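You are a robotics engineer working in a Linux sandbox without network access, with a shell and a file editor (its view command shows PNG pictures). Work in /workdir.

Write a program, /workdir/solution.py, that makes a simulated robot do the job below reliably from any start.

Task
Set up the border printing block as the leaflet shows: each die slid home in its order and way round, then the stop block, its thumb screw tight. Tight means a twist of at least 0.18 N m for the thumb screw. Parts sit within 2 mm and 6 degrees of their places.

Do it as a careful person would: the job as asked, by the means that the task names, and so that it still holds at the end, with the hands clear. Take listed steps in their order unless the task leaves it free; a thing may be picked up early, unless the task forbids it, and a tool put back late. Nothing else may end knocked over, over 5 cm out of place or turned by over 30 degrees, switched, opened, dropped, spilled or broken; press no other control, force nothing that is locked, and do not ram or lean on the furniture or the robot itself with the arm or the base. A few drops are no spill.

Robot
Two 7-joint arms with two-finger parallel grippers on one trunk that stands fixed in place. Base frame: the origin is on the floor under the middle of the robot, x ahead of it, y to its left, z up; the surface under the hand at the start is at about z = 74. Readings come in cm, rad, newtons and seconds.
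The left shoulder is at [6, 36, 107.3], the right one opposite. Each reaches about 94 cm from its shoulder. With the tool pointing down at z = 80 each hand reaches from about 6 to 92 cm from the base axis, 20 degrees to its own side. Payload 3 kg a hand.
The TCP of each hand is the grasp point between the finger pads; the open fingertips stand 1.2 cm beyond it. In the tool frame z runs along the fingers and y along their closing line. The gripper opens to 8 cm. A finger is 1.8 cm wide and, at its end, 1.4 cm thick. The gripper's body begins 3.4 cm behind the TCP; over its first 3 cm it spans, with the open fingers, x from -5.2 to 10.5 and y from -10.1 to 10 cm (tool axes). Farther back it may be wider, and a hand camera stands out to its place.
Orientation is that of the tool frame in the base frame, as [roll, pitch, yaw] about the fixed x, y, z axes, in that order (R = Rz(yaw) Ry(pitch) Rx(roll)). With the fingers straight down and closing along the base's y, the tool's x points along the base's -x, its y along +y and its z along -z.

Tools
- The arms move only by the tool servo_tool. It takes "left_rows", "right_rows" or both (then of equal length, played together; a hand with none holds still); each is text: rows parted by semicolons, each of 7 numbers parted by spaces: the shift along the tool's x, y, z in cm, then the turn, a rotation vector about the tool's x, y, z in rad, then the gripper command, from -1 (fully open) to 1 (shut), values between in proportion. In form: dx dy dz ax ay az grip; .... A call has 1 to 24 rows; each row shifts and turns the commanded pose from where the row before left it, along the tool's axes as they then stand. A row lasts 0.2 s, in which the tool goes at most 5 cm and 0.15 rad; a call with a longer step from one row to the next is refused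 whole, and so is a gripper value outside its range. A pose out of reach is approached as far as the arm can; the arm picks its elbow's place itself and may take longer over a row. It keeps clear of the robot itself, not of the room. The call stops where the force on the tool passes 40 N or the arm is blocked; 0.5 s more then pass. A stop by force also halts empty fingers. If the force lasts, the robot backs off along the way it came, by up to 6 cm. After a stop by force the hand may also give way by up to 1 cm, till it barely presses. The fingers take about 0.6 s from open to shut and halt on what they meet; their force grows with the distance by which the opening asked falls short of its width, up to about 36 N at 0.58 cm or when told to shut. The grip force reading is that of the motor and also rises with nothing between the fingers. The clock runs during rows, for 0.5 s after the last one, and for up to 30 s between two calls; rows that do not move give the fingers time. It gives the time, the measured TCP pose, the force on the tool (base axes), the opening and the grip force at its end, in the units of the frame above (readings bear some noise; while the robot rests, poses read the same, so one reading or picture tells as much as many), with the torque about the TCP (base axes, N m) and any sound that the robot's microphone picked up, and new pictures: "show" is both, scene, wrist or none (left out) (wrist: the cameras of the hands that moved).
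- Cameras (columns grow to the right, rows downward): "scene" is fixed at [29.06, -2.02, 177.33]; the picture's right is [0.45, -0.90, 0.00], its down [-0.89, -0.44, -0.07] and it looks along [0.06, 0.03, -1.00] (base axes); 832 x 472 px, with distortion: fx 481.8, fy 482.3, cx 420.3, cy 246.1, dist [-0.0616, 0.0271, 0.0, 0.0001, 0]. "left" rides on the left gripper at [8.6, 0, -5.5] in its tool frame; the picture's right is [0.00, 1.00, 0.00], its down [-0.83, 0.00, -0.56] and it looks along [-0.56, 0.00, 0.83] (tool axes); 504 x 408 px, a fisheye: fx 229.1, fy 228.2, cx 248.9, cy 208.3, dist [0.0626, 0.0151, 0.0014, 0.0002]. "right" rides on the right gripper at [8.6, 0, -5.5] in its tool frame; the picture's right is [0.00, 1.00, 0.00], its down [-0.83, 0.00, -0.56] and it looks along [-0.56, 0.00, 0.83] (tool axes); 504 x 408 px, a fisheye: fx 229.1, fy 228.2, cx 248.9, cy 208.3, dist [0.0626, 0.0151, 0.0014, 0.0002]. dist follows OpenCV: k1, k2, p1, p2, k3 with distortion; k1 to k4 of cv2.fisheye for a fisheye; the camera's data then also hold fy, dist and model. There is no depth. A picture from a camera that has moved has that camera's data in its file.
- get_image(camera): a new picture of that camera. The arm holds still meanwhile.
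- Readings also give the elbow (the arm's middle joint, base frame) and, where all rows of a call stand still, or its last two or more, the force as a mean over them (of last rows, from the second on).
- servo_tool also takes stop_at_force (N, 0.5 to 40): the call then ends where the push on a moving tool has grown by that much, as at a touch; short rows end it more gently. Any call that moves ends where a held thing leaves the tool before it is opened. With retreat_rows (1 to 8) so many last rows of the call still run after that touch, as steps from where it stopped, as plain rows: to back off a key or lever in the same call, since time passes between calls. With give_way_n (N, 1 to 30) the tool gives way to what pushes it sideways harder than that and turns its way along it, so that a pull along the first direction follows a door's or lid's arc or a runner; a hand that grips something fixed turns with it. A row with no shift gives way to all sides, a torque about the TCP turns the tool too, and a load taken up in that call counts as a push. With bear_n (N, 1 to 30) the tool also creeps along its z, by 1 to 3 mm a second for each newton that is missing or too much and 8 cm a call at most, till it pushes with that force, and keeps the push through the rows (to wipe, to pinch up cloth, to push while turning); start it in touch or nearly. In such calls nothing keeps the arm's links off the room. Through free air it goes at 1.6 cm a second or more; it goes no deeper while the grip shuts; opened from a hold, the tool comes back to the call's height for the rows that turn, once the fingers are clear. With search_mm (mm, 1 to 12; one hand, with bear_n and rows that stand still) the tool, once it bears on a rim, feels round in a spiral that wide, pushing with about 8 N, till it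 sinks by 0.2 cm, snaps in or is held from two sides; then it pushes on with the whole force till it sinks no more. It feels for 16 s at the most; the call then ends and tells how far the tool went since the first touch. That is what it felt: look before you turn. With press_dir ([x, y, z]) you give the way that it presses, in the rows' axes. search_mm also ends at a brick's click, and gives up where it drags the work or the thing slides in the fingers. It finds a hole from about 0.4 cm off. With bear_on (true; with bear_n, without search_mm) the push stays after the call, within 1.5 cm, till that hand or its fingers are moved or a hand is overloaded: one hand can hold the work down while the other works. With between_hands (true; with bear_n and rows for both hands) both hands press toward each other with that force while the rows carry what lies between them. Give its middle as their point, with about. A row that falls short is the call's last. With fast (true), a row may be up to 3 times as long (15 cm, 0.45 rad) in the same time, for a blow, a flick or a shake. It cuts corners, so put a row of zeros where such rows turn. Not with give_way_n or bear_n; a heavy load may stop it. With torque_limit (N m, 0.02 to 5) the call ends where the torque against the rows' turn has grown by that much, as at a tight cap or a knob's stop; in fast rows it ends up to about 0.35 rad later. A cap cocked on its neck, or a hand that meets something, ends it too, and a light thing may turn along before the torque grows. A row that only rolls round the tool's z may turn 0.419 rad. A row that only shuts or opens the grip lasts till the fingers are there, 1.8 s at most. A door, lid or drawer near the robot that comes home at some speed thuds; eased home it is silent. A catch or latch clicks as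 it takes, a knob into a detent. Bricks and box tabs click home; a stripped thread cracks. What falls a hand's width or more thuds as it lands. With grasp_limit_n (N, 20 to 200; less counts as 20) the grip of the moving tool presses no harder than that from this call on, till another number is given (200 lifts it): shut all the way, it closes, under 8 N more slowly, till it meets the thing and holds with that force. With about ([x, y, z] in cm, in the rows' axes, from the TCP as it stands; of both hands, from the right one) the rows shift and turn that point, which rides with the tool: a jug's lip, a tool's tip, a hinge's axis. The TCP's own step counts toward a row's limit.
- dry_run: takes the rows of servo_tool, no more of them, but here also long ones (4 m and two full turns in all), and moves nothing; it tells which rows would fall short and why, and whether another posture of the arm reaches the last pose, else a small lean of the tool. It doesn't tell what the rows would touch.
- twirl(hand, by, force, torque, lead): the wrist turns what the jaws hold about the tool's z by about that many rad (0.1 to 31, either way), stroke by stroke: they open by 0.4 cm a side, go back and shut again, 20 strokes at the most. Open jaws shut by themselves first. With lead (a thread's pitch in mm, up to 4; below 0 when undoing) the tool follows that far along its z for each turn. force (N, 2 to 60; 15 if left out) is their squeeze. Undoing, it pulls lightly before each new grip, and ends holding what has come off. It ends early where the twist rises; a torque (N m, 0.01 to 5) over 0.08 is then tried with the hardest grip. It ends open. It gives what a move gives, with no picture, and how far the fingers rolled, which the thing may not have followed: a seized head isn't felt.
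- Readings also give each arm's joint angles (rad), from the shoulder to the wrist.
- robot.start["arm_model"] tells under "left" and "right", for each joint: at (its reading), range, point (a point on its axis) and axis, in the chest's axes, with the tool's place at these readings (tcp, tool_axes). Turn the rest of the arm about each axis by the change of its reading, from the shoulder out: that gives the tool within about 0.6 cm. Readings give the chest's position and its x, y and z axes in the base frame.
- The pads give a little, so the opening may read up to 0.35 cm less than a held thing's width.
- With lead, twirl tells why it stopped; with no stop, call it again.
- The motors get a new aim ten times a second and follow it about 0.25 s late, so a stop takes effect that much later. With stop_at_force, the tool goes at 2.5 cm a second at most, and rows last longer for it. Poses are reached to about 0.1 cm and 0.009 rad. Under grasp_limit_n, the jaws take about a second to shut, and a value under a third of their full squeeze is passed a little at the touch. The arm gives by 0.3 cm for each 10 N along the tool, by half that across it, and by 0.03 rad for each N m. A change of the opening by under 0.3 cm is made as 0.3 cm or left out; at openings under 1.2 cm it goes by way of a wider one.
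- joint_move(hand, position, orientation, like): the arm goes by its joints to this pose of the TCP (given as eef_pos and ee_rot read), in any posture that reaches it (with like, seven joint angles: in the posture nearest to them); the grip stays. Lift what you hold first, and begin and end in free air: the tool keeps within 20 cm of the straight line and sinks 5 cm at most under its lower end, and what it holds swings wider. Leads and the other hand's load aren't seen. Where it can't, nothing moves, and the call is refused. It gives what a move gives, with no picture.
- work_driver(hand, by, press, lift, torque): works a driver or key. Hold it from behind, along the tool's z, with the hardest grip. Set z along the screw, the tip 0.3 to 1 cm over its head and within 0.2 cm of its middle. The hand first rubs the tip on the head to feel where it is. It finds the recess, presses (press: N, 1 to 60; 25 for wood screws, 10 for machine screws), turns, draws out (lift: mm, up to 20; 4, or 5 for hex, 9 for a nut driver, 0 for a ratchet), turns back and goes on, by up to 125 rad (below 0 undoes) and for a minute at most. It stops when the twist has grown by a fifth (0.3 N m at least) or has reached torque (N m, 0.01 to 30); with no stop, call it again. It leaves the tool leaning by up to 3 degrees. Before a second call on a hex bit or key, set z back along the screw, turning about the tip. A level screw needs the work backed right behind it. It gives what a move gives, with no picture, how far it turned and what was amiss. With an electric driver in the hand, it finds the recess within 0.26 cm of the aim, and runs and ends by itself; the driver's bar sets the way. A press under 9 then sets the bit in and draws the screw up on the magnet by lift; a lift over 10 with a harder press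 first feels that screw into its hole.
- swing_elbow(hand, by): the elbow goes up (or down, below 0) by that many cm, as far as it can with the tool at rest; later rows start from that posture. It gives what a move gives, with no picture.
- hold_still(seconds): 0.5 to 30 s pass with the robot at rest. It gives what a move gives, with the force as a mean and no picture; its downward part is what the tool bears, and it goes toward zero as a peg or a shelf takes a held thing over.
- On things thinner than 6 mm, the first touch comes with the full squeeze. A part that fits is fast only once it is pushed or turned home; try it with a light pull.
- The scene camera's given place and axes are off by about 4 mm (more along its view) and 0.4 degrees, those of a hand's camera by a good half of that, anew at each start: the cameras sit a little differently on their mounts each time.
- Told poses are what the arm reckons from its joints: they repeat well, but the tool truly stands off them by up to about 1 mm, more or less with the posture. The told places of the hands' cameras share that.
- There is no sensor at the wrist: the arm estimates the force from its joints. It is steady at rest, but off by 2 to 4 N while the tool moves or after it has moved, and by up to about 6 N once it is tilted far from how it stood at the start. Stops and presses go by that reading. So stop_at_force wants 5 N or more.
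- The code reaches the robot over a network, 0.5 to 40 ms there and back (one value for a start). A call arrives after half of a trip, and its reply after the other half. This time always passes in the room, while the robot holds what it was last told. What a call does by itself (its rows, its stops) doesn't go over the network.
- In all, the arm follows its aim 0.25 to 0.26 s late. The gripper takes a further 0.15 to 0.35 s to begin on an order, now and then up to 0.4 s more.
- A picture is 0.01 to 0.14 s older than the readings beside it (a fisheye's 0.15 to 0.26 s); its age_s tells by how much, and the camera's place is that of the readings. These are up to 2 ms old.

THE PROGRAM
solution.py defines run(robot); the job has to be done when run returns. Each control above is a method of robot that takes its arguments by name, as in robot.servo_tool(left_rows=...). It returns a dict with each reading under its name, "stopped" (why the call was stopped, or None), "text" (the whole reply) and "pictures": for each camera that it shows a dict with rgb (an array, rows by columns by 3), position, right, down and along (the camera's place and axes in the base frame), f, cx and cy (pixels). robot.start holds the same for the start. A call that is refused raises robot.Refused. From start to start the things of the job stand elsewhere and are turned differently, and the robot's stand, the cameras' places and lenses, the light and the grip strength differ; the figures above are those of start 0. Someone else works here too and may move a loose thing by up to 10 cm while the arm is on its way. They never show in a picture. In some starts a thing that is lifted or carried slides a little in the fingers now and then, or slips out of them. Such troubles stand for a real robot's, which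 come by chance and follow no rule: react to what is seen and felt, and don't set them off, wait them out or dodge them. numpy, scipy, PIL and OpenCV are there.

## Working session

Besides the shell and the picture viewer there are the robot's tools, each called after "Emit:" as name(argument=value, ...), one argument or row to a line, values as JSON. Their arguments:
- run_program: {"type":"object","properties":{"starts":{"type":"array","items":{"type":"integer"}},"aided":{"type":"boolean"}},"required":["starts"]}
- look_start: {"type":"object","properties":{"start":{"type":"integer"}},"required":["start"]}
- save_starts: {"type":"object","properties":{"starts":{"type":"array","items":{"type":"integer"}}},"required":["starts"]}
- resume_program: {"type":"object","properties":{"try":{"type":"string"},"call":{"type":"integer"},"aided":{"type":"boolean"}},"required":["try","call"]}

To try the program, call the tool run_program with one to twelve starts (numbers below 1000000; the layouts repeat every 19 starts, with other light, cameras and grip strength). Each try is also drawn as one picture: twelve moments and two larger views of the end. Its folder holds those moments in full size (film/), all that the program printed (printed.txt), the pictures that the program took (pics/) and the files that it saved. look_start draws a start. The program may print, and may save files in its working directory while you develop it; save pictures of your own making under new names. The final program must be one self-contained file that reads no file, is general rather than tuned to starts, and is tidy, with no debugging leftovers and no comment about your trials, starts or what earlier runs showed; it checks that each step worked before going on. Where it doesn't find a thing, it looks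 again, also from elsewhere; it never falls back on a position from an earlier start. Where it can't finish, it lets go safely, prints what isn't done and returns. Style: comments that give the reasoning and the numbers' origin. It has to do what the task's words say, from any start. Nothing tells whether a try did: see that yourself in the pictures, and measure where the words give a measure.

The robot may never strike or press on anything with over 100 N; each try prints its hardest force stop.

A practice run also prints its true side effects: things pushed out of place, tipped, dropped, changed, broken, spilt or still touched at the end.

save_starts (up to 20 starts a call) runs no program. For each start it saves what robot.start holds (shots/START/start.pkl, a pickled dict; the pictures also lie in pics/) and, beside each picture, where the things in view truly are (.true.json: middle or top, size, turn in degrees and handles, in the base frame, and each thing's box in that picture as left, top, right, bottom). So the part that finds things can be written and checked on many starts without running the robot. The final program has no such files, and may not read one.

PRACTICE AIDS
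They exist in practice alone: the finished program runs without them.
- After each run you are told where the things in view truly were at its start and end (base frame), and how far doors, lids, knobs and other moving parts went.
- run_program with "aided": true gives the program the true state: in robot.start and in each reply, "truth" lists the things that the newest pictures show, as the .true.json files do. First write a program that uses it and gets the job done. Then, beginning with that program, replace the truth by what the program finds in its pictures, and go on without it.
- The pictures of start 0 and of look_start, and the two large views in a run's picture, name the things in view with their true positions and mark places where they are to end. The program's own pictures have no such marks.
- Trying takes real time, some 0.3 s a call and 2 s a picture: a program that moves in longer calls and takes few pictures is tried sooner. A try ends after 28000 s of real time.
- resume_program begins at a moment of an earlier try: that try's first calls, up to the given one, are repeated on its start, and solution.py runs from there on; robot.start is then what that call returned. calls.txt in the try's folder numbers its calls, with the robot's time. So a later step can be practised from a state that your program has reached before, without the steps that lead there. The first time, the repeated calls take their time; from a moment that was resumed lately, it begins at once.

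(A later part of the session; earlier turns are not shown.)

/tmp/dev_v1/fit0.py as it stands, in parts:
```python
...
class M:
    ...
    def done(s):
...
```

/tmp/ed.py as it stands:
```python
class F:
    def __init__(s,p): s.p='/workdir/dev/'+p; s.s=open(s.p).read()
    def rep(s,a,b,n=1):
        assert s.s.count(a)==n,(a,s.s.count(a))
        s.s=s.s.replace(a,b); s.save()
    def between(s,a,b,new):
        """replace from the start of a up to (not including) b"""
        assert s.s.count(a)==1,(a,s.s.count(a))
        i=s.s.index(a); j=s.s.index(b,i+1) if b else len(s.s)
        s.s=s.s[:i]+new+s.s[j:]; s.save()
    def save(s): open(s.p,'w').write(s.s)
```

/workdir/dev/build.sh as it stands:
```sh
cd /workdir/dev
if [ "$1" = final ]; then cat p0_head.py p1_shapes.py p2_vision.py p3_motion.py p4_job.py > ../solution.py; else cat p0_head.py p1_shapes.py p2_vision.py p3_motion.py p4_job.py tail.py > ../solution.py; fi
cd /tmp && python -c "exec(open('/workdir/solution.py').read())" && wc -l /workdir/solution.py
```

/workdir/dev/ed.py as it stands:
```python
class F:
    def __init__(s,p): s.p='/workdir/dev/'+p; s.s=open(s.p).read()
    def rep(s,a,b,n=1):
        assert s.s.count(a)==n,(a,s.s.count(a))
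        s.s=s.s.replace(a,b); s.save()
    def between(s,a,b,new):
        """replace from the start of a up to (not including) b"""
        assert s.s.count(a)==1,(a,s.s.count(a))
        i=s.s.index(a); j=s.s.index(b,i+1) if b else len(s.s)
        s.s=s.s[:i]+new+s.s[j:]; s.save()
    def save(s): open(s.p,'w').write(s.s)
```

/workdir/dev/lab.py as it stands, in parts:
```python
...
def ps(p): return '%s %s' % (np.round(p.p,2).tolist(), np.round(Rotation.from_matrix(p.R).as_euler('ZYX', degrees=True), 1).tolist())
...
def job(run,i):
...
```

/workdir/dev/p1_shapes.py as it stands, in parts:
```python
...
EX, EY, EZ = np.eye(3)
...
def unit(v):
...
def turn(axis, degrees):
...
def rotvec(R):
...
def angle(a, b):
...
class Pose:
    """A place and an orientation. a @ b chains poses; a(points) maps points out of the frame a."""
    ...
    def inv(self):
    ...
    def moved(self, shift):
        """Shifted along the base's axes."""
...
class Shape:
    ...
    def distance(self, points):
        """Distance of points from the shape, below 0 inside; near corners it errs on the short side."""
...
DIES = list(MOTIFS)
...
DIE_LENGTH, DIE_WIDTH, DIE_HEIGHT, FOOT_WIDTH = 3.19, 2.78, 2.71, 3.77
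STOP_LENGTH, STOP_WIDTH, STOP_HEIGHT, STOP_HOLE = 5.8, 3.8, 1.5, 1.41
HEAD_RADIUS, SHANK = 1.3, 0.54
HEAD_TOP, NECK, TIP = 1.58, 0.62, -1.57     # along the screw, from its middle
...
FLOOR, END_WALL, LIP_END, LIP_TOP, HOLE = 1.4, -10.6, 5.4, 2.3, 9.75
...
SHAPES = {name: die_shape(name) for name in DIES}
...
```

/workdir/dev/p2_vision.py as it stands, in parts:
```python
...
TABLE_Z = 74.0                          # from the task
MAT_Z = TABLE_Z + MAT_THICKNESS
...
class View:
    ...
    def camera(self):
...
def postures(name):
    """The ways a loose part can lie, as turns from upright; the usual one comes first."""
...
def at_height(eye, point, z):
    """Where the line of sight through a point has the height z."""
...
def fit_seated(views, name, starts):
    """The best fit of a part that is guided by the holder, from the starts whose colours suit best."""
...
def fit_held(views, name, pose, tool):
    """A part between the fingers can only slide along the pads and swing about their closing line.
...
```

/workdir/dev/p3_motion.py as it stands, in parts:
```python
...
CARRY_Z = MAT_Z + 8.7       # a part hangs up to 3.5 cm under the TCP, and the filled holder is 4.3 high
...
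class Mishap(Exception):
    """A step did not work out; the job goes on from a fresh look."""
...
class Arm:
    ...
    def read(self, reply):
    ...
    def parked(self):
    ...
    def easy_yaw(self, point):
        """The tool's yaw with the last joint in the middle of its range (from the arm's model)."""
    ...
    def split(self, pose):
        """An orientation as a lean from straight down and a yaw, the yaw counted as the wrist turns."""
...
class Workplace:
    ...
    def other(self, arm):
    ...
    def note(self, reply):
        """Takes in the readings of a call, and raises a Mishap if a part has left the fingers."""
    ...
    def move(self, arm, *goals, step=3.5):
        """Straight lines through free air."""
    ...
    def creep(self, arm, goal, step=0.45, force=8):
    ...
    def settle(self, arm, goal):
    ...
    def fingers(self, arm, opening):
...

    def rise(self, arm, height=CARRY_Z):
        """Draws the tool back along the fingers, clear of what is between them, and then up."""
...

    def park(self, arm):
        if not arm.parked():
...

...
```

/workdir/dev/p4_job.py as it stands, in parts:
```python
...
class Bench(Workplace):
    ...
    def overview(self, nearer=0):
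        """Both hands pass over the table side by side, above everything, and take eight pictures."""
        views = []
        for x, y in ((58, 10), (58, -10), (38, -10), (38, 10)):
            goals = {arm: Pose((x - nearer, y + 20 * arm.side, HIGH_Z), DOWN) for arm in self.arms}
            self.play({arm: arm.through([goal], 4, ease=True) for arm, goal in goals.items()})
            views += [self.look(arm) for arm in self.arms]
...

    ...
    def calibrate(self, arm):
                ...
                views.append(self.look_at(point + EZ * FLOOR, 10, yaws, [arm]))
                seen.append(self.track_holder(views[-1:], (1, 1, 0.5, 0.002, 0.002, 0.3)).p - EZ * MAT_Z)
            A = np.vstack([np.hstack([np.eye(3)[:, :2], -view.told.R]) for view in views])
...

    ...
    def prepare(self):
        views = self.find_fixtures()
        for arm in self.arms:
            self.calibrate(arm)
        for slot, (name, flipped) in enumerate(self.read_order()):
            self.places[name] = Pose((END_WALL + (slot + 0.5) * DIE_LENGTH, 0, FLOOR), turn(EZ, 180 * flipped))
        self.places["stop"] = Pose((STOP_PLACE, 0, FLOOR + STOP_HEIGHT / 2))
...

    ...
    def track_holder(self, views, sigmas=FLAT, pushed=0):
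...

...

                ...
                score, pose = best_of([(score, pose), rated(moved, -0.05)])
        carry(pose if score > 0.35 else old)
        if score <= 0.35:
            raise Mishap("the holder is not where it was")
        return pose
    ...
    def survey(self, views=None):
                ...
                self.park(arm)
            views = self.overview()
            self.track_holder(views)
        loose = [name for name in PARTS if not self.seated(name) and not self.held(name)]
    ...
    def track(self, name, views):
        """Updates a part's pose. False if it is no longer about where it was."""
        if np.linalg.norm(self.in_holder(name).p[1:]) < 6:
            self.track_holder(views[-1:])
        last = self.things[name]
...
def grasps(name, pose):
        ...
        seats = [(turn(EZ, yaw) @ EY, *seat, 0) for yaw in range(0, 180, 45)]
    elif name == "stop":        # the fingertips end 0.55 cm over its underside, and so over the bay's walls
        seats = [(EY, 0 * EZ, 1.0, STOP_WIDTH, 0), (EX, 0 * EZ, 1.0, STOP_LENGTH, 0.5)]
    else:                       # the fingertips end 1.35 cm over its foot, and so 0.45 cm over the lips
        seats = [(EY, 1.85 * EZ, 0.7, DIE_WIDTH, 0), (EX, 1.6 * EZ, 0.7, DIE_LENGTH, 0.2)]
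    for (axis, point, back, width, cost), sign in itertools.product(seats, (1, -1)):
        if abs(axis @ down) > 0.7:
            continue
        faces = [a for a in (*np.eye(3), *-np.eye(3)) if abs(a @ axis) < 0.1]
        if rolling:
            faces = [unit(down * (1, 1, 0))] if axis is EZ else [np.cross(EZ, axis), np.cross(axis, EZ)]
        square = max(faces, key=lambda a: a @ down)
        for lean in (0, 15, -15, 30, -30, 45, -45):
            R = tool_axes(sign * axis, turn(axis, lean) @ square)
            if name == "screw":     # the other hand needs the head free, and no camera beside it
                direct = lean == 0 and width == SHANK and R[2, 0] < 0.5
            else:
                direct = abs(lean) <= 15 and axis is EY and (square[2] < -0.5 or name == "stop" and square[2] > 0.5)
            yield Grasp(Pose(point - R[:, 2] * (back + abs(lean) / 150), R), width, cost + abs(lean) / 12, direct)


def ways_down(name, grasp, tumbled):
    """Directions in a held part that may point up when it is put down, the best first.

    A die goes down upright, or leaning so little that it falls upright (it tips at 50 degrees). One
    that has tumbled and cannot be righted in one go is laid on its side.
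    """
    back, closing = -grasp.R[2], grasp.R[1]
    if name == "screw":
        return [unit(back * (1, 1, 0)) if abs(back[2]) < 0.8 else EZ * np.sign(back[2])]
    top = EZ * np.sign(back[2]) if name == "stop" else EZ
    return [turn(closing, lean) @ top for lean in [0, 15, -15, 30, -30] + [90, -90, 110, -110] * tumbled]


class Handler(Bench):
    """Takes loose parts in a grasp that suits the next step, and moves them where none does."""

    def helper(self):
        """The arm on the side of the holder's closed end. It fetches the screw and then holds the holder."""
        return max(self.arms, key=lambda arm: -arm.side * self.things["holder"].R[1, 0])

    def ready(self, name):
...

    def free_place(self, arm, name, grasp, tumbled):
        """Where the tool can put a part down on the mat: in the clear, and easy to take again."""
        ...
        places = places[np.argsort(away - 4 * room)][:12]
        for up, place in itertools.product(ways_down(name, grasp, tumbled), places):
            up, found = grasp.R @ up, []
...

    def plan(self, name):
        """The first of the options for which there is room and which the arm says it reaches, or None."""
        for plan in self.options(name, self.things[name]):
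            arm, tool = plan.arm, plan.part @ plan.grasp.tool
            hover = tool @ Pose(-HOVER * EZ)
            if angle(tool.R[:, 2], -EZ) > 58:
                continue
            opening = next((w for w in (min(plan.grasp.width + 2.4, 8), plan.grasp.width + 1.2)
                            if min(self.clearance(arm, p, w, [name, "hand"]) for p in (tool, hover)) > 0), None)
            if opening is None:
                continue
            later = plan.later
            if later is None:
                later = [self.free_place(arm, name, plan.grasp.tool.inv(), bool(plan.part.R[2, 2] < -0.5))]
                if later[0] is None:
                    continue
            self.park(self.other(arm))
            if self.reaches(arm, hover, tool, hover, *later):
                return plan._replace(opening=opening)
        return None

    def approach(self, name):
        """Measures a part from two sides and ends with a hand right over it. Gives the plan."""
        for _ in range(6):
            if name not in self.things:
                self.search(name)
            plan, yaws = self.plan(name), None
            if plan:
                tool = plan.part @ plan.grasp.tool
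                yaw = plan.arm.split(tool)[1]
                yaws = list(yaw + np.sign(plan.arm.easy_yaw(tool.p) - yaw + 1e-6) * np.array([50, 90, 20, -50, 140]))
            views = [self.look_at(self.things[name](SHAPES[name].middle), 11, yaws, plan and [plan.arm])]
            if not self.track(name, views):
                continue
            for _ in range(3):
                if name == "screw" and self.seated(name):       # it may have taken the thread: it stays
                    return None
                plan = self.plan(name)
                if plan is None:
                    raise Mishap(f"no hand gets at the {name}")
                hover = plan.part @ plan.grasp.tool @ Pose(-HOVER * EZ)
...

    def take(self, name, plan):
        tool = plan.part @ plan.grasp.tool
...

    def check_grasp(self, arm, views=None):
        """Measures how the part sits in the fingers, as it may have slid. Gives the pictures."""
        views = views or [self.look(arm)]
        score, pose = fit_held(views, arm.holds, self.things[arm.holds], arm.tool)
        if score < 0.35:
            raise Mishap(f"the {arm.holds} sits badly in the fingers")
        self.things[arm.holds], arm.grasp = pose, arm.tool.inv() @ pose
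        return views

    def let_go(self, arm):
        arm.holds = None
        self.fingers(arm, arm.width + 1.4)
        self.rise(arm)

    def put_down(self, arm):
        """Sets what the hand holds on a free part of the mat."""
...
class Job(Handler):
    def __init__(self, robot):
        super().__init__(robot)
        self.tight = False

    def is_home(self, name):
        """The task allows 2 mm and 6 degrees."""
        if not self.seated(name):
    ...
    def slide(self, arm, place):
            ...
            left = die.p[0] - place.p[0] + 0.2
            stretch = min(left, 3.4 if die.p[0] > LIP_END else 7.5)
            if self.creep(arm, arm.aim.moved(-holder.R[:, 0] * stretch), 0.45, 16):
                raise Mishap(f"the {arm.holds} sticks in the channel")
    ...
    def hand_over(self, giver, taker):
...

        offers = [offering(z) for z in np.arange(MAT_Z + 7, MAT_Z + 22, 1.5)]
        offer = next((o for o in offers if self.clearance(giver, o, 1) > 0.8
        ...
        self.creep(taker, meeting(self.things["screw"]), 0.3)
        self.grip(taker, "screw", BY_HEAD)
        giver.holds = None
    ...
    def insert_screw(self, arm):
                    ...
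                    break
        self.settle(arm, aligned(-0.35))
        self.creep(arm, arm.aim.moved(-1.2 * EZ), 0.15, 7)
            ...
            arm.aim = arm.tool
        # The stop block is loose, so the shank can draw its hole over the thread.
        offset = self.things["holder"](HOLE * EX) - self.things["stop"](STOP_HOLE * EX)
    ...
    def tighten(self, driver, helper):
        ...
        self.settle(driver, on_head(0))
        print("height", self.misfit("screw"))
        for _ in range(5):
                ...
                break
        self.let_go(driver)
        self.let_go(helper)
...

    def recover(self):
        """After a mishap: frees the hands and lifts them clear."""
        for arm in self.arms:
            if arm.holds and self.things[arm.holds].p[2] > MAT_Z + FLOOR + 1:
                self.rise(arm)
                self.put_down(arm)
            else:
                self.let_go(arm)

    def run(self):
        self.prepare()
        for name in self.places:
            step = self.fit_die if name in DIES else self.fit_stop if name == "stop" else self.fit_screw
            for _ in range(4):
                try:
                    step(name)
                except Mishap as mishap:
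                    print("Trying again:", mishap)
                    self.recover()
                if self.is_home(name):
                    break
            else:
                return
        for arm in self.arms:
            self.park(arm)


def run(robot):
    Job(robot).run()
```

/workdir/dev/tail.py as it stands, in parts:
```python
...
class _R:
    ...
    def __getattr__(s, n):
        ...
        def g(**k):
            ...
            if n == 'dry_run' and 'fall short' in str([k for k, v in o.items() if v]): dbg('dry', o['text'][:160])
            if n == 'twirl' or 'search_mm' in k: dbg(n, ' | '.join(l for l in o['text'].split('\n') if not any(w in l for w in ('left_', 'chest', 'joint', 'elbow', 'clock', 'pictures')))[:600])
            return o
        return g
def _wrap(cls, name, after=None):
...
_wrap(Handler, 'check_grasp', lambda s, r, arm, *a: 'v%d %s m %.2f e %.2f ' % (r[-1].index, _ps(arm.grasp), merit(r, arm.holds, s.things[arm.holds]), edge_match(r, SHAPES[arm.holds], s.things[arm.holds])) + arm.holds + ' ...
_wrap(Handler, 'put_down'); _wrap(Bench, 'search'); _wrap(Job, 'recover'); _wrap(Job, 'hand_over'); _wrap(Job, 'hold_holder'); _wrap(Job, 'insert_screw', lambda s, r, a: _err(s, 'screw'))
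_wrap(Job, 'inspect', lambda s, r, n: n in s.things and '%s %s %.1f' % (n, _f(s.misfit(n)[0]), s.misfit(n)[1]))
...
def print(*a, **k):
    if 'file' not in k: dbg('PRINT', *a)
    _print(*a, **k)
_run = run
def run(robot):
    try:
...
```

```bash
cd /workdir/dev; cat > /tmp/e.py <<'E'
exec(open('/workdir/dev/ed.py').read())
f=F('p3_motion.py')
f.between('    def rise(self, arm','    def park(','''    def rise(self, arm):
        """Draws the tool back along the fingers, clear of what is between them, and up to carrying height."""
        back = arm.aim @ Pose(-2.5 * EZ)
        if arm.aim.p[2] < CARRY_Z - 0.3 or np.linalg.norm(arm.tool.p - self.other(arm).tool.p) < 5:
            self.move(arm, back, back.moved(EZ * max(CARRY_Z - back.p[2], 0)), step=2)

''')
f=F('p4_job.py')
f.rep('''        views = []
        for x, y in ((58, 10)''','''        views = []
        for arm in self.arms if "leaflet" in self.things else ():       # at the start they are high up
            self.park(arm)
        for x, y in ((58, 10)''')
f.rep('''            for arm in self.arms:
                self.park(arm)
            views = self.overview()
''','''            views = self.overview()
''')
f.rep('''        carry(pose if score > 0.35 else old)
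        if score <= 0.35:
''','''        carry(pose if score > 0.22 else old)        # in the hand's shade a right fit scores down to 0.3
        if score <= 0.22:
''')
f.rep('''        if np.linalg.norm(self.in_holder(name).p[1:]) < 6:
''','''        if SHAPES["holder"].distance(self.in_holder(name).p) < 5:
''')
f.between('''    elif name == "stop":        # the fingertips end 0.55''','class Handler','''    elif name == "stop":        # the fingertips end 0.55 cm over its underside, and so over the bay's walls
        seats = [(EY, 0 * EZ, 1.0, STOP_WIDTH, 0), (EX, 0 * EZ, 1.0, STOP_LENGTH, 0.5),
                 (EZ, 0 * EZ, 0, STOP_HEIGHT, 0.5)]
    else:                       # the fingertips end 1.35 cm over its foot, and so 0.45 cm over the lips
        seats = [(EY, 1.85 * EZ, 0.7, DIE_WIDTH, 0), (EX, 1.6 * EZ, 0.7, DIE_LENGTH, 0.2),
                 (EZ, 1.4 * EZ, 0.4, DIE_HEIGHT + 0.09, 1)]
    # Beside an obstacle the fingers may only find room off the middle of the faces.
    asides = (0,) if name == "screw" else (0, 1.1, -1.1)
    for (axis, point, back, width, cost), sign in itertools.product(seats, (1, -1)):
        if abs(axis @ down) > 0.7:
            continue
        faces = [a for a in (*np.eye(3), *-np.eye(3)) if abs(a @ axis) < 0.1]
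        if rolling:
            faces = [unit(down * (1, 1, 0))] if axis is EZ else [np.cross(EZ, axis), np.cross(axis, EZ)]
        square = max(faces, key=lambda a: a @ down)
        for lean, aside in itertools.product((0, 15, -15, 30, -30, 45, -45), asides):
            R = tool_axes(sign * axis, turn(axis, lean) @ square)
            if name == "screw":     # the other hand needs the head free, and no camera beside it
                direct = lean == 0 and width == SHANK and R[2, 0] < 0.5
            else:
                from_above = square[2] < -0.5 or name == "stop" and square[2] > 0.5
                direct = abs(lean) <= 15 and not aside and axis is EY and from_above
            tool = Pose(point, R) @ Pose((aside, 0, -back - abs(lean) / 150))
            yield Grasp(tool, width, cost + abs(lean) / 12 + 4 * abs(aside), direct)


def ways_down(name, grasp, anyhow):
    """Directions in a held part that may point up when it is put down, the best first.

    A die goes down upright, or leaning so little that it falls upright (it tips at 50 degrees). With
    anyhow, any other posture will do where that can't be had.
    """
    back, closing = -grasp.R[2], grasp.R[1]
    if name == "screw":
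        return [unit(back * (1, 1, 0)) if abs(back[2]) < 0.8 else EZ * np.sign(back[2])]
    top = EZ * np.sign(back[2]) if name == "stop" else EZ
    others = [way[2] for way in postures(name)[1:]] if anyhow else []
    return [turn(closing, lean) @ top for lean in (0, 15, -15, 30, -30)] + others


''')
f.rep('def free_place(self, arm, name, grasp, tumbled):','def free_place(self, arm, name, grasp, anyhow):')
f.rep('itertools.product(ways_down(name, grasp, tumbled), places)','itertools.product(ways_down(name, grasp, anyhow), places)')
f.between('    def plan(self, name):','    def take(','''    def plan(self, name):
        """The first of the options for which there is room and which the arm says it reaches, or None.

        A part that no grasp can stand upright is moved into the open or turned part of the way.
        """
        for anyhow, plan in itertools.product((False, True), self.options(name, self.things[name])):
            arm, tool = plan.arm, plan.part @ plan.grasp.tool
            hover = tool @ Pose(-HOVER * EZ)
            if angle(tool.R[:, 2], -EZ) > 58:
                continue
            opening = next((w for w in (min(plan.grasp.width + 2.4, 8), plan.grasp.width + 1.2)
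                            if all(self.clearance(arm, p, w, [name, "hand"]) > 0 for p in (tool, hover))), None)
            if opening is None:
                continue
            later = plan.later
            if later is None:
                later = [self.free_place(arm, name, plan.grasp.tool.inv(), anyhow)]
                if later[0] is None:
                    continue
            self.park(self.other(arm))
            if self.reaches(arm, hover, tool, hover, *later):
                return plan._replace(opening=opening)
        return None

    def approach(self, name):
        """Measures a part from two sides and ends with a hand right over it. Gives the plan."""
        for count in range(5):
            if name not in self.things:
                self.search(name)
            plan, yaws = self.plan(name), list(np.arange(0, 360, 60) + 100 * count)
            if plan:
                tool = plan.part @ plan.grasp.tool
                yaw = plan.arm.split(tool)[1]
                roomy = 1 if plan.arm.easy_yaw(tool.p) > yaw else -1
                yaws = list(yaw + roomy * np.array([50, 90, 20, -50, 140]))
            views = [self.look_at(self.things[name](SHAPES[name].middle), 11, yaws, plan and [plan.arm])]
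            while self.track(name, views) and len(views) < 4:
                if name == "screw" and self.seated(name):       # it may have taken the thread: it stays
                    return None
                plan = self.plan(name)
                if plan is None:
                    break
                hover = plan.part @ plan.grasp.tool @ Pose(-HOVER * EZ)
                off = plan.arm.aim.inv() @ hover
                plan.arm.opening = plan.opening
                if len(views) > 1 and np.linalg.norm(off.p) < 1.5 and np.linalg.norm(rotvec(off.R)) < 0.3:
                    self.move(plan.arm, hover, step=1)
                    return plan
                self.visit(plan.arm, hover)
                views.append(self.look(plan.arm))
        raise Mishap(f"no hand gets at the {name}")

    def grip(self, arm, name, grasp):
        """Shuts the fingers. The pads give, so the opening reads up to 0.35 cm under the part's width."""
        self.fingers(arm, 0)
        if not -0.4 < arm.width - grasp.width < 0.07:
            self.fingers(arm, max(arm.width, grasp.width) + 1.2)
            raise Mishap(f"the fingers did not close on the {name}")
        arm.holds, arm.grasp, arm.grip_width = name, grasp.tool.inv(), arm.width
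        self.things[name] = arm.tool @ arm.grasp

''')
f.between('    def check_grasp(','    def let_go(','''    def check_grasp(self, arm, views=None):
        """Measures how the part sits in the fingers, as it may have slid. Gives the pictures."""
        views, last = views or [self.look(arm)], self.things[arm.holds]
        score, pose = fit_held(views, arm.holds, last, arm.tool)
        if score < (0.2 if arm.holds == "stop" else 0.35):      # in the hand's shade light wood reads dark
            raise Mishap(f"the {arm.holds} sits badly in the fingers")
        if arm.holds == "screw" and len(views) == 1:
            # One picture gives the distance of so small a thing to 3 mm only: less than that is no slide.
            sight = unit(last(TIP * EZ) - views[0].camera.p)
            farther = (pose(TIP * EZ) - last(TIP * EZ)) @ sight
            pose = pose.moved(-sight * farther * (abs(farther) < 0.45))
        self.things[arm.holds], arm.grasp = pose, arm.tool.inv() @ pose
        return views

''')
f.rep('''            stretch = min(left, 3.4 if die.p[0] > LIP_END else 7.5)
''','''            stretch = left if left < 4.6 else 3.4 if die.p[0] > LIP_END else 4
''')
f.between('''        offers = [offering(z)''','''        self.grip(taker, "screw", BY_HEAD)''','''        def viewing(screw):
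            """Two places for the taker's camera, 7 cm apart so that they tell the distance."""
            return meeting(screw, 6.5).moved(-6 * EX), meeting(screw, 3)

        def room(offer):
            screw = offer @ giver.grasp
            return min(self.clearance(giver, offer, 1), *(self.clearance(taker, pose, 5, ["hand", "screw"])
                                                          for pose in (meeting(screw), *viewing(screw))))

        offers = [offering(z) for z in np.arange(MAT_Z + 7, MAT_Z + 22, 1.5)]
        self.visit(giver, next((offer for offer in offers if room(offer) > 0.8), offers[-1]))
        # The giver's camera sees the screw from behind and in shade; the taker's has the head full face.
        taker.opening = 5
        for _ in range(3):
            expected, views = self.things["screw"], []
            for pose in viewing(expected):
                self.travel(taker, pose)
                views.append(self.look(taker))
            self.check_grasp(giver, views)
            if np.linalg.norm(meeting(self.things["screw"]).p - meeting(expected).p) < 0.5:
                break
        self.move(taker, meeting(self.things["screw"], 2), step=1)
        self.creep(taker, meeting(self.things["screw"]), 0.3)
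''')
f.between('''        self.settle(arm, aligned(-0.35))''','''        # The stop block is loose, so the shank''','''        for _ in range(4):
            self.settle(arm, aligned(-0.35))
            self.creep(arm, arm.aim.moved(-1.2 * EZ), 0.15, 6)
            if depth() > 0.5:
                break
            # It stands beside the hole. There its tip is as high as the block's top, which tells its distance.
            views = self.sight(arm)
            self.things["stop"] = fit_seated(views, "stop", [self.things["stop"]])[1]
            tip = self.things["screw"](TIP * EZ)
            shift = at_height(views[0].camera.p, tip, self.things["stop"](STOP_HEIGHT / 2 * EZ)[2]) - tip
            arm.grasp = arm.tool.inv() @ self.things["screw"].moved(shift)
            self.move(arm, arm.aim.moved(0.6 * EZ), step=0.5)
''')
f.between('''        print("height", self.misfit("screw"))''','''        self.let_go(driver)''','''        # It has 6.5 turns of 1 mm to go. The twist is felt to about 0.1 N m, so 0.3 is asked for the task's
        # 0.18, and it counts only if a second go with a firmer grip ends the same way.
        felt = False
        for _ in range(7):
            reply = self.robot.twirl(hand=driver.name, by=12.5, force=35 if felt else 20, torque=0.3, lead=1.0)
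            stopped = self.note(reply)
            driver.aim, driver.opening = driver.tool, driver.width
            self.tight, felt = felt and "torque asked" in stopped, "torque asked" in stopped
            if self.tight or stopped and not felt:
                break
''')
f.between('    def recover(self):','def run(robot)','''    def recover(self):
        """After a mishap: draws the empty hands back, and puts down a part that is held in the air."""
        for arm in sorted(self.arms, key=lambda arm: bool(arm.holds)):
            if arm.holds and self.things[arm.holds].p[2] > MAT_Z + FLOOR + 1:
                self.rise(arm)
                self.put_down(arm)
            elif not arm.parked():
                self.let_go(arm)

    def persist(self, step, done, goes):
        """Repeats a step until it has worked. A refused call or a fit that breaks down is a mishap too."""
        trouble = None
        for _ in range(goes):
            try:
                if trouble:
                    self.recover()
                trouble = None
                step()
                if done():
                    return True
            except Exception as mishap:
                trouble = repr(mishap)
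                print("Trouble:", mishap)
        return False

    def fit(self, name):
        """One go at a part. Other things may have been moved too, so every third go starts from a survey."""
        self.goes[name] += 1
        if self.goes[name] % 3 == 0:
            self.survey()
        if name in DIES:
            self.fit_die(name)
        elif name == "stop":
            self.fit_stop(name)
        else:
            self.fit_screw(name)

    def withdraw(self):
        """Parks the arms. What could not be put away is lowered until it touches, and let go there."""
        for arm in sorted(self.arms, key=lambda arm: not arm.holds):
            if arm.holds:
                self.creep(arm, arm.aim.moved(EZ * (TABLE_Z + 1.3 - arm.aim.p[2])), force=7)
                self.let_go(arm)
            if "leaflet" in self.things:
                self.park(arm)

    def check_all(self):
        """A last look at the whole block."""
        views = [self.look_at(self.things["holder"].p, 11)]
        for name in self.places:
            if self.seated(name):
                self.track(name, views)

    def run(self):
        if self.persist(self.prepare, lambda: True, 3):
            if all(self.persist(lambda: self.fit(name), lambda: self.is_home(name), 9) for name in self.places):
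                self.persist(self.check_all, lambda: all(map(self.is_home, self.places)), 2)
            else:
                self.persist(self.recover, lambda: True, 1)
        self.persist(self.withdraw, lambda: True, 2)
        undone = [name for name in PARTS if name not in self.places or not self.is_home(name)]
        print("Not in place or not tight: " + ", ".join(undone) if undone else "The block is set up.")


''')
f.rep('''        self.tight = False

    def is_home''','''        self.tight = False
        self.goes = collections.Counter()

    def is_home''')
f=F('tail.py')
f.rep('''    if 'file' not in k: dbg('PRINT', *a)
''','''    if 'file' not in k:
        dbg('PRINT', *a)
        if sys.exc_info()[0] not in (None, Mishap): dbg('BUG', traceback.format_exc()[-900:])
''')
f.rep("_wrap(Handler, 'put_down')","_wrap(Job, 'check_all', lambda s, r: ' '.join('%s %s %.1f' % (n, _f(s.misfit(n)[0]), s.misfit(n)[1]) for n in s.places if n in s.things))\n_wrap(Handler, 'put_down')")
f.rep("""            if n == 'twirl' or 'search_mm' in k: dbg(n, ' | '.join(l for l in o['text'].split('\\n') if not any(w in l for w in ('left_', 'chest', 'joint', 'elbow', 'clock', 'pictures')))[:600])
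""","""            if n == 'twirl': dbg(n, o.get('fingers rolled'), o[k['hand'] + '_eef_pos'])
""")
E
python /tmp/e.py; sh build.sh; cat > /tmp/a.py <<'E'
exec(open('/workdir/dev/lab.py').read())
import time
j,v=job('011_start5',58)
j.track('sun',[v]); t=time.time()
p=j.plan('sun'); print(time.time()-t, p.arm.name,p.cost,p.grasp.width,ps(p.part@p.grasp.tool),p.opening)
print(ps(j.free_place(p.arm,'sun',p.grasp.tool.inv(),True)))
E
python /tmp/a.py
```

```text
1929 /workdir/solution.py
1.6020398139953613 left 7.0 2.8 [54.82, 18.59, 76.79] [-175.4, 0.0, 180.0] 5.199999999999999
[46.19, -8.67, 76.76] [86.9, 0.0, 180.0]
```

Emit:
run_program(
  starts=[3,21,5,39,42,44],
  aided=true,
)

```text
start 3: the program ran to its end; ended at 2152 s after 520 calls; force stops 0; side effects: none; picture: runs/014_start3/film.png
truly, at the start (base frame, cm): lotus die middle [38.2, -35.6, 76.2], turned -104.0 degrees; fish die middle [29.3, 9.9, 76.1], turned -82.0 degrees; elephant die middle [44.2, -25.6, 76.2], turned 155.0 degrees; leaf die middle [38.1, 9.4, 76.2], turned -120.0 degrees; sun die middle [57.4, -3.3, 76.2], turned 117.0 degrees; stop block middle [56.7, -31.5, 75.5], turned -156.0 degrees; thumb screw middle [59.4, 5.1, 76.1], turned 83.0 degrees; die holder middle [49.5, -4.0, 76.0], turned -90.0 degrees; grey project board middle [46.5, -4.0, 74.4], turned -90.0 degrees; screw rest middle [39.5, 24.0, 75.7], turned -90.0 degrees; printing block leaflet middle [78.2, -5.2, 87.3], turned -84.0 degrees
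truly, at the end (base frame, cm): lotus die middle [49.8, 10.4, 77.6], turned -92.0 degrees; fish die middle [49.6, 7.2, 77.6], turned -92.0 degrees; elephant die middle [49.5, 4.0, 77.6], turned -92.0 degrees; leaf die middle [49.3, 0.8, 77.6], turned -92.0 degrees; sun die middle [49.2, -2.4, 77.6], turned 88.0 degrees; stop block middle [49.0, -6.9, 76.9], turned -92.0 degrees; thumb screw middle [49.0, -8.4, 77.1], turned 70.0 degrees; screw rest middle [39.8, 24.0, 75.7], turned -90.0 degrees
The leaflet shows: lotus, fish, elephant, leaf, sun
Trouble: the lotus drags the holder along
The block is set up.
clock 2152.2 calls 520 views 103

start 21: the program ran to its end; ended at 2338 s after 794 calls; force stops 0; side effects: none; picture: runs/014_start21/film.png
truly, at the start (base frame, cm): lotus die middle [54.8, -21.9, 76.2], turned 46.0 degrees; fish die middle [77.2, 18.6, 76.2], turned -119.0 degrees; elephant die middle [59.1, -14.4, 76.2], turned -1.0 degrees; leaf die middle [75.8, 8.3, 76.2], turned -15.0 degrees; sun die middle [48.3, 38.9, 76.2], turned -71.0 degrees; stop block middle [46.2, -8.5, 75.5], turned 8.0 degrees; thumb screw middle [59.4, 36.9, 76.1], turned -132.0 degrees; screw rest middle [54.5, 34.0, 75.7], turned -90.0 degrees; die holder middle [64.5, 6.0, 76.0], turned -90.0 degrees; grey project board middle [61.5, 6.0, 74.4], turned -90.0 degrees
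truly, at the end (base frame, cm): lotus die middle [63.8, 22.9, 77.6], turned -89.0 degrees; fish die middle [63.8, 19.7, 77.6], turned -89.0 degrees; elephant die middle [63.9, 16.5, 77.6], turned -89.0 degrees; leaf die middle [63.9, 13.3, 77.6], turned -89.0 degrees; sun die middle [63.9, 10.1, 77.6], turned -89.0 degrees; stop block middle [64.0, 5.5, 76.9], turned -89.0 degrees; thumb screw middle [64.0, 4.1, 77.1], turned 174.0 degrees; screw rest middle [54.7, 34.0, 75.7], turned -90.0 degrees
The leaflet shows: lotus, fish, elephant, leaf, sun
Trouble: the lotus drags the holder along
Trouble: the lotus drags the holder along
Trouble: the stop sits badly in the fingers
Trouble: the stop has slid too far in the fingers
Trouble: the right hand has no free way
Trouble: the screw sits badly in the fingers
Trouble: the right hand has no free way
Trouble: the right hand has no free way
The block is set up.
clock 2338.2 calls 794 views 154

start 5: the program ran to its end; ended at 900 s after 378 calls; force stops 0; side effects: none; picture: runs/014_start5/film.png
truly, at the start (base frame, cm): lotus die middle [36.1, -23.5, 76.2], turned -46.0 degrees; fish die middle [33.7, 17.9, 76.2], turned 144.0 degrees; elephant die middle [41.3, -15.8, 76.2], turned -108.0 degrees; leaf die middle [55.8, 16.2, 76.2], turned 1.0 degrees; sun die middle [60.3, 26.4, 76.2], turned -87.0 degrees; stop block middle [36.0, 11.5, 75.5], turned -173.0 degrees; thumb screw middle [42.5, 16.8, 76.1], turned -177.0 degrees; printing block leaflet middle [81.3, 3.5, 87.3], turned -74.0 degrees; screw rest middle [39.5, 34.0, 75.7], turned -90.0 degrees; die holder middle [49.5, 6.0, 76.0], turned -90.0 degrees; grey project board middle [46.5, 6.0, 74.4], turned -90.0 degrees
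truly, at the end (base frame, cm): lotus die middle [49.4, 15.9, 77.6], turned -90.0 degrees; fish die middle [49.4, 12.7, 77.6], turned -90.0 degrees; elephant die middle [49.4, 9.5, 77.6], turned -90.0 degrees; leaf die middle [49.4, 6.3, 77.6], turned -90.0 degrees; sun die middle [49.4, 3.1, 77.6], turned -90.0 degrees; stop block middle [49.4, -1.4, 76.9], turned -90.0 degrees; thumb screw middle [49.4, -2.9, 77.1], turned 66.0 degrees; screw rest middle [39.5, 34.0, 75.7], turned -90.0 degrees
The leaflet shows: lotus, fish, elephant, leaf, sun
Not in place or not tight: screw
clock 900.0 calls 378 views 78

start 39: the program ran to its end; ended at 1036 s after 440 calls; force stops 0; side effects: none; picture: runs/014_start39/film.png
truly, at the start (base frame, cm): lotus die middle [52.2, -20.6, 76.2], turned 63.0 degrees; fish die middle [68.9, 21.5, 76.2], turned 152.0 degrees; elephant die middle [45.6, -7.7, 76.2], turned -24.0 degrees; leaf die middle [41.3, 9.9, 76.2], turned 71.0 degrees; sun die middle [73.8, 0.5, 76.0], turned -96.0 degrees; stop block middle [51.5, 7.2, 75.5], turned -43.0 degrees; thumb screw middle [45.7, 33.4, 76.1], turned 22.0 degrees; die holder middle [59.5, 11.0, 76.0], turned -90.0 degrees; screw rest middle [49.5, 39.0, 75.7], turned -90.0 degrees; grey project board middle [56.5, 11.0, 74.4], turned -90.0 degrees; printing block leaflet middle [90.5, 10.6, 87.3], turned -83.0 degrees
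truly, at the end (base frame, cm): lotus die middle [59.3, 23.0, 77.6], turned -92.0 degrees; fish die middle [59.2, 19.9, 77.6], turned -92.0 degrees; elephant die middle [59.1, 16.7, 77.6], turned -92.0 degrees; leaf die middle [59.0, 13.5, 77.6], turned -92.0 degrees; sun die middle [58.9, 10.3, 77.6], turned -92.0 degrees; stop block middle [58.7, 5.7, 76.9], turned -91.0 degrees; thumb screw middle [58.8, 4.3, 77.1], turned 58.0 degrees; screw rest middle [49.6, 39.0, 75.7], turned -90.0 degrees
The leaflet shows: lotus, fish, elephant, leaf, sun
Not in place or not tight: stop
clock 1036.4 calls 440 views 88

start 42: the program ran to its end; ended at 3450 s after 1855 calls; force stops 0; side effects: none; picture: runs/014_start42/film.png
truly, at the start (base frame, cm): lotus die middle [37.1, -30.9, 76.2], turned 114.0 degrees; fish die middle [54.4, 23.4, 76.2], turned 8.0 degrees; elephant die middle [48.2, -20.9, 76.2], turned -19.0 degrees; leaf die middle [45.8, 11.3, 76.2], turned 167.0 degrees; sun die middle [61.8, 10.2, 76.2], turned 179.0 degrees; stop block middle [57.5, -21.0, 75.5], turned -39.0 degrees; thumb screw middle [32.7, -2.2, 76.1], turned 19.0 degrees; screw rest middle [39.5, 24.0, 75.7], turned -90.0 degrees; printing block leaflet middle [79.7, -6.1, 87.3], turned -88.0 degrees; die holder middle [49.5, -4.0, 76.0], turned -90.0 degrees; grey project board middle [46.5, -4.0, 74.4], turned -90.0 degrees
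truly, at the end (base frame, cm): lotus die middle [49.4, 6.5, 77.6], turned -89.0 degrees; fish die middle [49.5, 3.3, 77.6], turned -89.0 degrees; elephant die middle [49.5, 0.1, 77.6], turned -89.0 degrees; leaf die middle [49.5, -3.1, 77.6], turned -89.0 degrees; sun die middle [61.8, 10.2, 76.2], turned 179.0 degrees; stop block middle [57.5, -21.0, 75.5], turned -39.0 degrees; thumb screw middle [32.6, -2.0, 76.1], turned 109.0 degrees; screw rest middle [39.5, 24.0, 75.7], turned -90.0 degrees
The leaflet shows: lotus, fish, elephant, leaf, sun
Trouble: no hand gets at the sun
Trouble: no hand gets at the sun
Trouble: no hand gets at the sun
Trouble: no hand gets at the sun
Trouble: no hand gets at the sun
Trouble: no hand gets at the sun
Trouble: no hand gets at the sun
Trouble: no hand gets at the sun
Trouble: no hand gets at the sun
Not in place or not tight: sun, stop, screw
clock 3449.7 calls 1855 views 257

start 44: the program ran to its end; ended at 1094 s after 497 calls; force stops 0; side effects: none; picture: runs/014_start44/film.png
truly, at the start (base frame, cm): lotus die middle [50.6, -11.5, 76.2], turned -47.0 degrees; fish die middle [65.9, 6.3, 76.2], turned -103.0 degrees; elephant die middle [48.7, -27.9, 76.2], turned 135.0 degrees; leaf die middle [50.0, -1.6, 76.2], turned 19.0 degrees; sun die middle [40.5, 29.9, 76.2], turned -103.0 degrees; stop block middle [61.7, -17.9, 75.5], turned 90.0 degrees; thumb screw middle [39.5, -4.1, 76.1], turned -60.0 degrees; screw rest middle [49.5, 29.0, 75.7], turned -90.0 degrees; die holder middle [59.5, 1.0, 76.0], turned -90.0 degrees; grey project board middle [56.5, 1.0, 74.4], turned -90.0 degrees
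truly, at the end (base frame, cm): lotus die middle [59.3, 18.5, 77.6], turned -92.0 degrees; fish die middle [59.2, 15.3, 77.6], turned -92.0 degrees; elephant die middle [59.1, 12.1, 77.6], turned -92.0 degrees; leaf die middle [59.0, 8.9, 77.6], turned -92.0 degrees; sun die middle [59.0, 5.7, 77.6], turned -92.0 degrees; stop block middle [58.9, 1.2, 76.9], turned -92.0 degrees; thumb screw middle [58.8, -0.3, 77.1], turned 86.0 degrees; screw rest middle [49.5, 29.0, 75.7], turned -90.0 degrees
The leaflet shows: lotus, fish, elephant, leaf, sun
Trouble: the lotus drags the holder along
Trouble: the fish slipped out
Not in place or not tight: screw
clock 1094.3 calls 497 views 104
```

```bash
cd /workdir/runs; for r in 3 21 44; do echo == $r; grep -m1 -B12 -A16 "drags the holder" 014_start$r/dev.txt | grep -v "plan\|spot" | sed 's/check_grasp/cg/; s/track_holder/th/' | cut -c1-165; done
```

```text
== 3
[64 132] th v19 holder [49.45, -4.07, 74.8] [-90.1, 0.0, 0.0] ERR [-0.05, -0.05, -0.01] yaw -90.0 tilt 0 c 0.65 e 0.40 (0.3s)
[70 145] grip lotus 2.72 (0.0s)
[71 145] cg v20 [-0.07, -0.05, 2.49] [0.2, -4.0, 179.8] m 0.85 e 0.24 lotus ERR [-0.02, -0.11, 0.14] yaw -90.0 tilt 0 (0.6s)
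[71 145] th v20 holder [49.45, -4.09, 74.81] [-90.1, 0.0, -0.0] ERR [-0.05, -0.06, -0.0] yaw -90.0 tilt 0 c 0.52 e 0.33 (0.3s)
[75 153] cg v21 [-0.09, -0.03, 2.57] [0.4, -2.1, 179.9] m 0.89 e 0.31 lotus ERR [-0.01, -0.02, 0.16] yaw -90.0 tilt 0 (0.5s)
[75 153] th v21 holder [49.37, -4.05, 74.81] [-90.3, 0.0, -0.0] ERR [-0.03, -0.03, -0.0] yaw -90.0 tilt 0 c 0.62 e 0.37 (0.5s)
[79 161] cg v22 [-0.09, -0.02, 2.6] [0.1, -0.0, 179.9] m 1.02 e 0.29 lotus ERR [-0.03, -0.01, 0.14] yaw -90.0 tilt 0 (0.6s)
[79 161] th v22 holder [49.31, -4.01, 74.81] [-90.4, -0.0, -0.0] ERR [-0.09, 0.02, -0.0] yaw -90.0 tilt 0 c 0.65 e 0.40 (1.0s)
[83 170] cg v23 [-0.08, -0.03, 2.51] [0.1, -2.4, 180.0] m 1.10 e 0.28 lotus ERR [-0.03, -0.07, 0.18] yaw -90.0 tilt 0 (0.6s)
[83 170] th v23 holder [49.27, -3.97, 74.81] [-90.5, 0.0, 0.0] ERR [-0.13, 0.06, 0.0] yaw -90.0 tilt 0 c 0.56 e 0.36 (0.9s)
[87 179] cg v24 [-0.11, -0.02, 2.62] [0.1, -0.8, 180.0] m 0.98 e 0.25 lotus ERR [-0.02, -0.03, 0.11] yaw -90.0 tilt 0 (0.6s)
[87 179] th v24 holder [49.22, -2.51, 74.8] [-90.3, 0.0, -0.0] ERR [-0.08, 0.12, -0.01] yaw -90.0 tilt 0 c 0.62 e 0.35 (1.0s)
[87 179] PRINT Trouble: the lotus drags the holder along
[89 185] recover  (0.0s)
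[94 188] th v25 holder [49.23, -2.54, 74.8] [-90.1, 0.1, -0.0] ERR [-0.07, 0.08, -0.01] yaw -90.0 tilt 0 c 0.75 e 0.34 (0.6s)
[94 188] track v25 True lotus [49.26, 3.26, 76.21] [-90.1, 0.1, -0.0] ERR [-0.04, 0.06, 0.01] yaw -91.0 tilt 0 1.06 (0.8s)
[98 192] th v26 holder [49.22, -2.55, 74.8] [-90.3, 0.1, 0.0] ERR [-0.08, 0.07, -0.01] yaw -90.0 tilt 0 c 0.74 e 0.47 (0.7s)
[98 192] track v26 True lotus [49.26, 3.27, 76.22] [-90.7, 0.1, -0.0] ERR [-0.04, 0.07, 0.02] yaw -91.0 tilt 0 1.17 (1.3s)
[102 201] grip lotus 2.72 (0.0s)
[103 201] cg v27 [0.1, -0.01, 2.77] [-0.0, 0.6, 179.9] m 1.03 e 0.28 lotus ERR [-0.04, 0.04, -0.02] yaw -91.0 tilt 0 (0.7s)
[103 201] th v27 holder [49.23, -2.54, 74.8] [-90.3, 0.0, 0.0] ERR [-0.07, 0.09, -0.01] yaw -90.0 tilt 0 c 0.65 e 0.39 (0.3s)
[112 216] th v28 holder [49.26, -2.24, 74.8] [-90.7, 0.1, 0.0] ERR [-0.04, 0.08, -0.01] yaw -91.0 tilt 0 c 0.78 e 0.47 (0.6s)
[112 216] track v28 True lotus [49.36, 6.78, 76.22] [-90.4, 0.0, 0.0] ERR [-0.04, 0.08, 0.02] yaw -91.0 tilt 0 1.17 (0.9s)
[112 216] inspect lotus [-0.02, -0.01, 0.01] 0.3 (1.0s)
[117 220] track v29 True fish [29.72, 9.85, 74.71] [-82.2, -2.5, 22.1] ERR [-0.11, -0.06, -0.09] yaw -82.0 tilt 22 1.23 (1.1s)
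== 21
[66 141] th v18 holder [64.51, 5.97, 74.8] [-90.2, -0.0, -0.0] ERR [0.01, 0.0, -0.01] yaw -90.0 tilt 0 c 0.68 e 0.43 (0.3s)
[68 144] cg v19 [-0.19, -0.0, 2.58] [-179.8, -0.9, 180.0] m 1.02 e 0.31 lotus ERR [-0.0, -0.12, 0.03] yaw -91.0 tilt 1 (0.6s)
[68 144] th v19 holder [64.54, 5.95, 74.8] [-90.2, -0.0, -0.0] ERR [0.04, -0.02, -0.01] yaw -90.0 tilt 0 c 0.64 e 0.34 (0.3s)
[74 157] grip lotus 2.73 (0.0s)
[75 157] cg v20 [0.06, 0.02, 2.58] [180.0, -0.5, 179.8] m 1.00 e 0.27 lotus ERR [-0.02, -0.02, 0.01] yaw -90.0 tilt 0 (0.6s)
[75 157] th v20 holder [64.53, 5.93, 74.8] [-90.2, -0.0, 0.0] ERR [0.03, -0.04, -0.01] yaw -90.0 tilt 0 c 0.64 e 0.33 (0.2s)
[79 165] cg v21 [0.06, -0.01, 2.63] [-179.9, -0.8, -180.0] m 1.01 e 0.28 lotus ERR [-0.0, -0.03, -0.0] yaw -90.0 tilt 0 (0.6s)
[79 165] th v21 holder [64.46, 5.96, 74.8] [-90.4, -0.0, 0.0] ERR [-0.04, -0.02, -0.01] yaw -90.0 tilt 0 c 0.64 e 0.33 (0.8s)
[83 173] cg v22 [0.15, 0.0, 2.54] [-180.0, -1.2, 179.9] m 1.04 e 0.26 lotus ERR [-0.02, -0.03, 0.05] yaw -90.0 tilt 0 (0.6s)
[83 173] th v22 holder [64.46, 6.55, 74.81] [-90.5, -0.1, 0.0] ERR [0.06, -0.12, -0.0] yaw -90.0 tilt 0 c 0.65 e 0.39 (0.9s)
[87 182] cg v23 [0.08, -0.0, 2.59] [-180.0, -0.8, 179.9] m 1.04 e 0.27 lotus ERR [-0.01, 0.0, 0.1] yaw -90.0 tilt 0 (0.6s)
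[87 182] th v23 holder [64.45, 9.15, 74.81] [-90.4, -0.0, 0.0] ERR [0.05, -0.03, -0.0] yaw -90.0 tilt 0 c 0.58 e 0.39 (1.0s)
[87 182] PRINT Trouble: the lotus drags the holder along
[89 188] recover  (0.0s)
[94 192] th v24 holder [64.41, 9.17, 74.8] [-90.4, -0.1, -0.0] ERR [0.01, -0.0, -0.01] yaw -90.0 tilt 0 c 0.82 e 0.35 (0.7s)
[94 192] track v24 True lotus [64.43, 9.04, 76.2] [-90.3, -0.1, -0.0] ERR [-0.07, -0.05, 0.0] yaw -90.0 tilt 0 1.11 (1.0s)
[98 196] th v25 holder [64.42, 9.17, 74.81] [-90.5, -0.1, 0.0] ERR [0.02, -0.0, -0.0] yaw -90.0 tilt 0 c 0.64 e 0.42 (0.5s)
[98 196] track v25 True lotus [64.44, 9.03, 76.21] [-90.4, -0.0, -0.0] ERR [-0.06, -0.07, 0.01] yaw -90.0 tilt 0 1.10 (1.1s)
[102 205] grip lotus 2.73 (0.0s)
[103 205] cg v26 [0.12, 0.0, 2.59] [-179.9, -1.0, -180.0] m 1.05 e 0.29 lotus ERR [-0.05, -0.02, 0.03] yaw -90.0 tilt 1 (0.6s)
[103 205] th v26 holder [64.43, 9.18, 74.81] [-90.4, -0.1, 0.0] ERR [0.03, 0.0, -0.0] yaw -90.0 tilt 0 c 0.57 e 0.39 (0.3s)
[107 213] cg v27 [0.12, 0.0, 2.61] [-179.9, -0.8, -180.0] m 1.07 e 0.29 lotus ERR [0.01, -0.08, 0.07] yaw -90.0 tilt 1 (0.7s)
[107 213] th v27 holder [64.45, 9.56, 74.81] [-89.9, -0.1, 0.0] ERR [-0.05, -0.01, -0.0] yaw -90.0 tilt 0 c 0.69 e 0.36 (0.9s)
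[111 222] cg v28 [0.08, 0.02, 2.59] [-179.9, -0.8, -180.0] m 1.06 e 0.27 lotus ERR [-0.04, -0.08, 0.03] yaw -90.0 tilt 1 (0.6s)
[111 222] th v28 holder [64.61, 13.28, 74.81] [-88.1, -0.1, 0.0] ERR [0.01, 0.0, 0.0] yaw -88.0 tilt 1 c 0.67 e 0.35 (0.7s)
[111 222] PRINT Trouble: the lotus drags the holder along
== 44
[62 129] th v18 holder [59.56, 1.51, 74.8] [-90.6, -0.1, 0.0] ERR [0.06, 0.53, -0.01] yaw -90.0 tilt 0 c 0.82 e 0.36 (0.3s)
[64 132] cg v19 [0.03, -0.01, 2.7] [-0.0, 1.1, -180.0] m 1.04 e 0.27 lotus ERR [-0.01, 0.02, -0.05] yaw -90.0 tilt 1 (0.5s)
[64 132] th v19 holder [59.49, 1.52, 74.8] [-90.0, -0.1, 0.0] ERR [-0.01, 0.54, -0.01] yaw -90.0 tilt 0 c 0.67 e 0.30 (0.2s)
[70 144] grip lotus 2.72 (0.0s)
[71 144] cg v20 [0.12, -0.0, 2.59] [0.2, 1.0, 179.7] m 1.01 e 0.24 lotus ERR [-0.03, -0.11, 0.05] yaw -90.0 tilt 0 (0.6s)
[71 144] th v20 holder [59.48, 0.99, 74.81] [-90.0, -0.0, -0.0] ERR [-0.02, 0.01, -0.0] yaw -90.0 tilt 0 c 0.56 e 0.31 (0.2s)
[75 152] cg v21 [0.08, -0.02, 2.65] [0.0, 1.5, 180.0] m 0.96 e 0.22 lotus ERR [-0.03, -0.11, 0.04] yaw -90.0 tilt 0 (0.6s)
[75 152] th v21 holder [59.46, 1.0, 74.81] [-90.0, 0.0, -0.0] ERR [-0.04, 0.02, -0.0] yaw -90.0 tilt 0 c 0.60 e 0.30 (0.8s)
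[79 161] cg v22 [0.1, -0.03, 2.6] [0.0, 1.5, 180.0] m 0.97 e 0.24 lotus ERR [0.01, -0.05, 0.09] yaw -90.0 tilt 0 (0.6s)
[79 161] th v22 holder [59.44, 1.45, 74.8] [-90.4, 0.0, -0.0] ERR [0.04, -0.02, -0.01] yaw -90.0 tilt 0 c 0.65 e 0.36 (0.9s)
[83 170] cg v23 [0.07, -0.03, 2.64] [0.0, 1.5, 179.9] m 0.94 e 0.24 lotus ERR [-0.0, -0.04, -0.02] yaw -90.0 tilt 0 (0.6s)
[83 170] th v23 holder [59.5, 5.34, 74.8] [-90.6, -0.0, -0.0] ERR [0.0, 0.07, -0.01] yaw -91.0 tilt 0 c 0.63 e 0.34 (0.7s)
[83 170] PRINT Trouble: the lotus drags the holder along
[85 175] recover  (0.0s)
[93 186] th v24 holder [59.51, 5.31, 74.8] [-90.6, -0.0, -0.0] ERR [0.01, 0.04, -0.01] yaw -91.0 tilt 0 c 0.79 e 0.31 (0.6s)
[93 186] track v24 True lotus [59.51, 4.74, 76.2] [-90.7, -0.0, -0.0] ERR [0.01, 0.05, 0.0] yaw -90.0 tilt 0 1.04 (0.9s)
[97 191] th v25 holder [59.52, 5.36, 74.8] [-90.8, -0.0, 0.0] ERR [0.02, 0.09, -0.01] yaw -91.0 tilt 0 c 0.80 e 0.42 (0.5s)
[97 191] track v25 True lotus [59.51, 4.76, 76.21] [-90.5, -0.0, 0.0] ERR [0.01, 0.06, 0.01] yaw -90.0 tilt 0 1.05 (1.1s)
[101 199] grip lotus 2.74 (0.0s)
[102 199] cg v26 [-0.02, -0.07, 2.44] [-179.8, 0.5, -179.9] m 1.01 e 0.26 lotus ERR [-0.02, 0.09, -0.01] yaw -91.0 tilt 1 (0.6s)
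[102 199] th v26 holder [59.53, 5.35, 74.8] [-90.7, -0.0, 0.0] ERR [0.03, 0.07, -0.01] yaw -91.0 tilt 0 c 0.78 e 0.37 (0.3s)
[106 207] cg v27 [0.04, -0.06, 2.4] [-179.8, -0.6, -179.9] m 1.01 e 0.26 lotus ERR [0.01, 0.11, 0.01] yaw -91.0 tilt 0 (0.7s)
[106 207] th v27 holder [59.6, 5.38, 74.8] [-90.9, -0.1, -0.0] ERR [-0.0, 0.1, -0.01] yaw -91.0 tilt 0 c 0.74 e 0.30 (1.0s)
[109 214] cg v28 [0.05, -0.04, 2.43] [-179.8, -0.7, -179.9] m 1.08 e 0.29 lotus ERR [0.02, 0.11, 0.08] yaw -91.0 tilt 0 (0.5s)
[109 214] th v28 holder [59.59, 5.38, 74.8] [-90.9, -0.1, -0.0] ERR [-0.01, 0.11, -0.01] yaw -91.0 tilt 0 c 0.75 e 0.32 (1.0s)
[117 227] th v29 holder [59.55, 5.57, 74.8] [-91.0, -0.0, -0.0] ERR [0.05, 0.1, -0.01] yaw -91.0 tilt 0 c 0.76 e 0.33 (0.6s)
```

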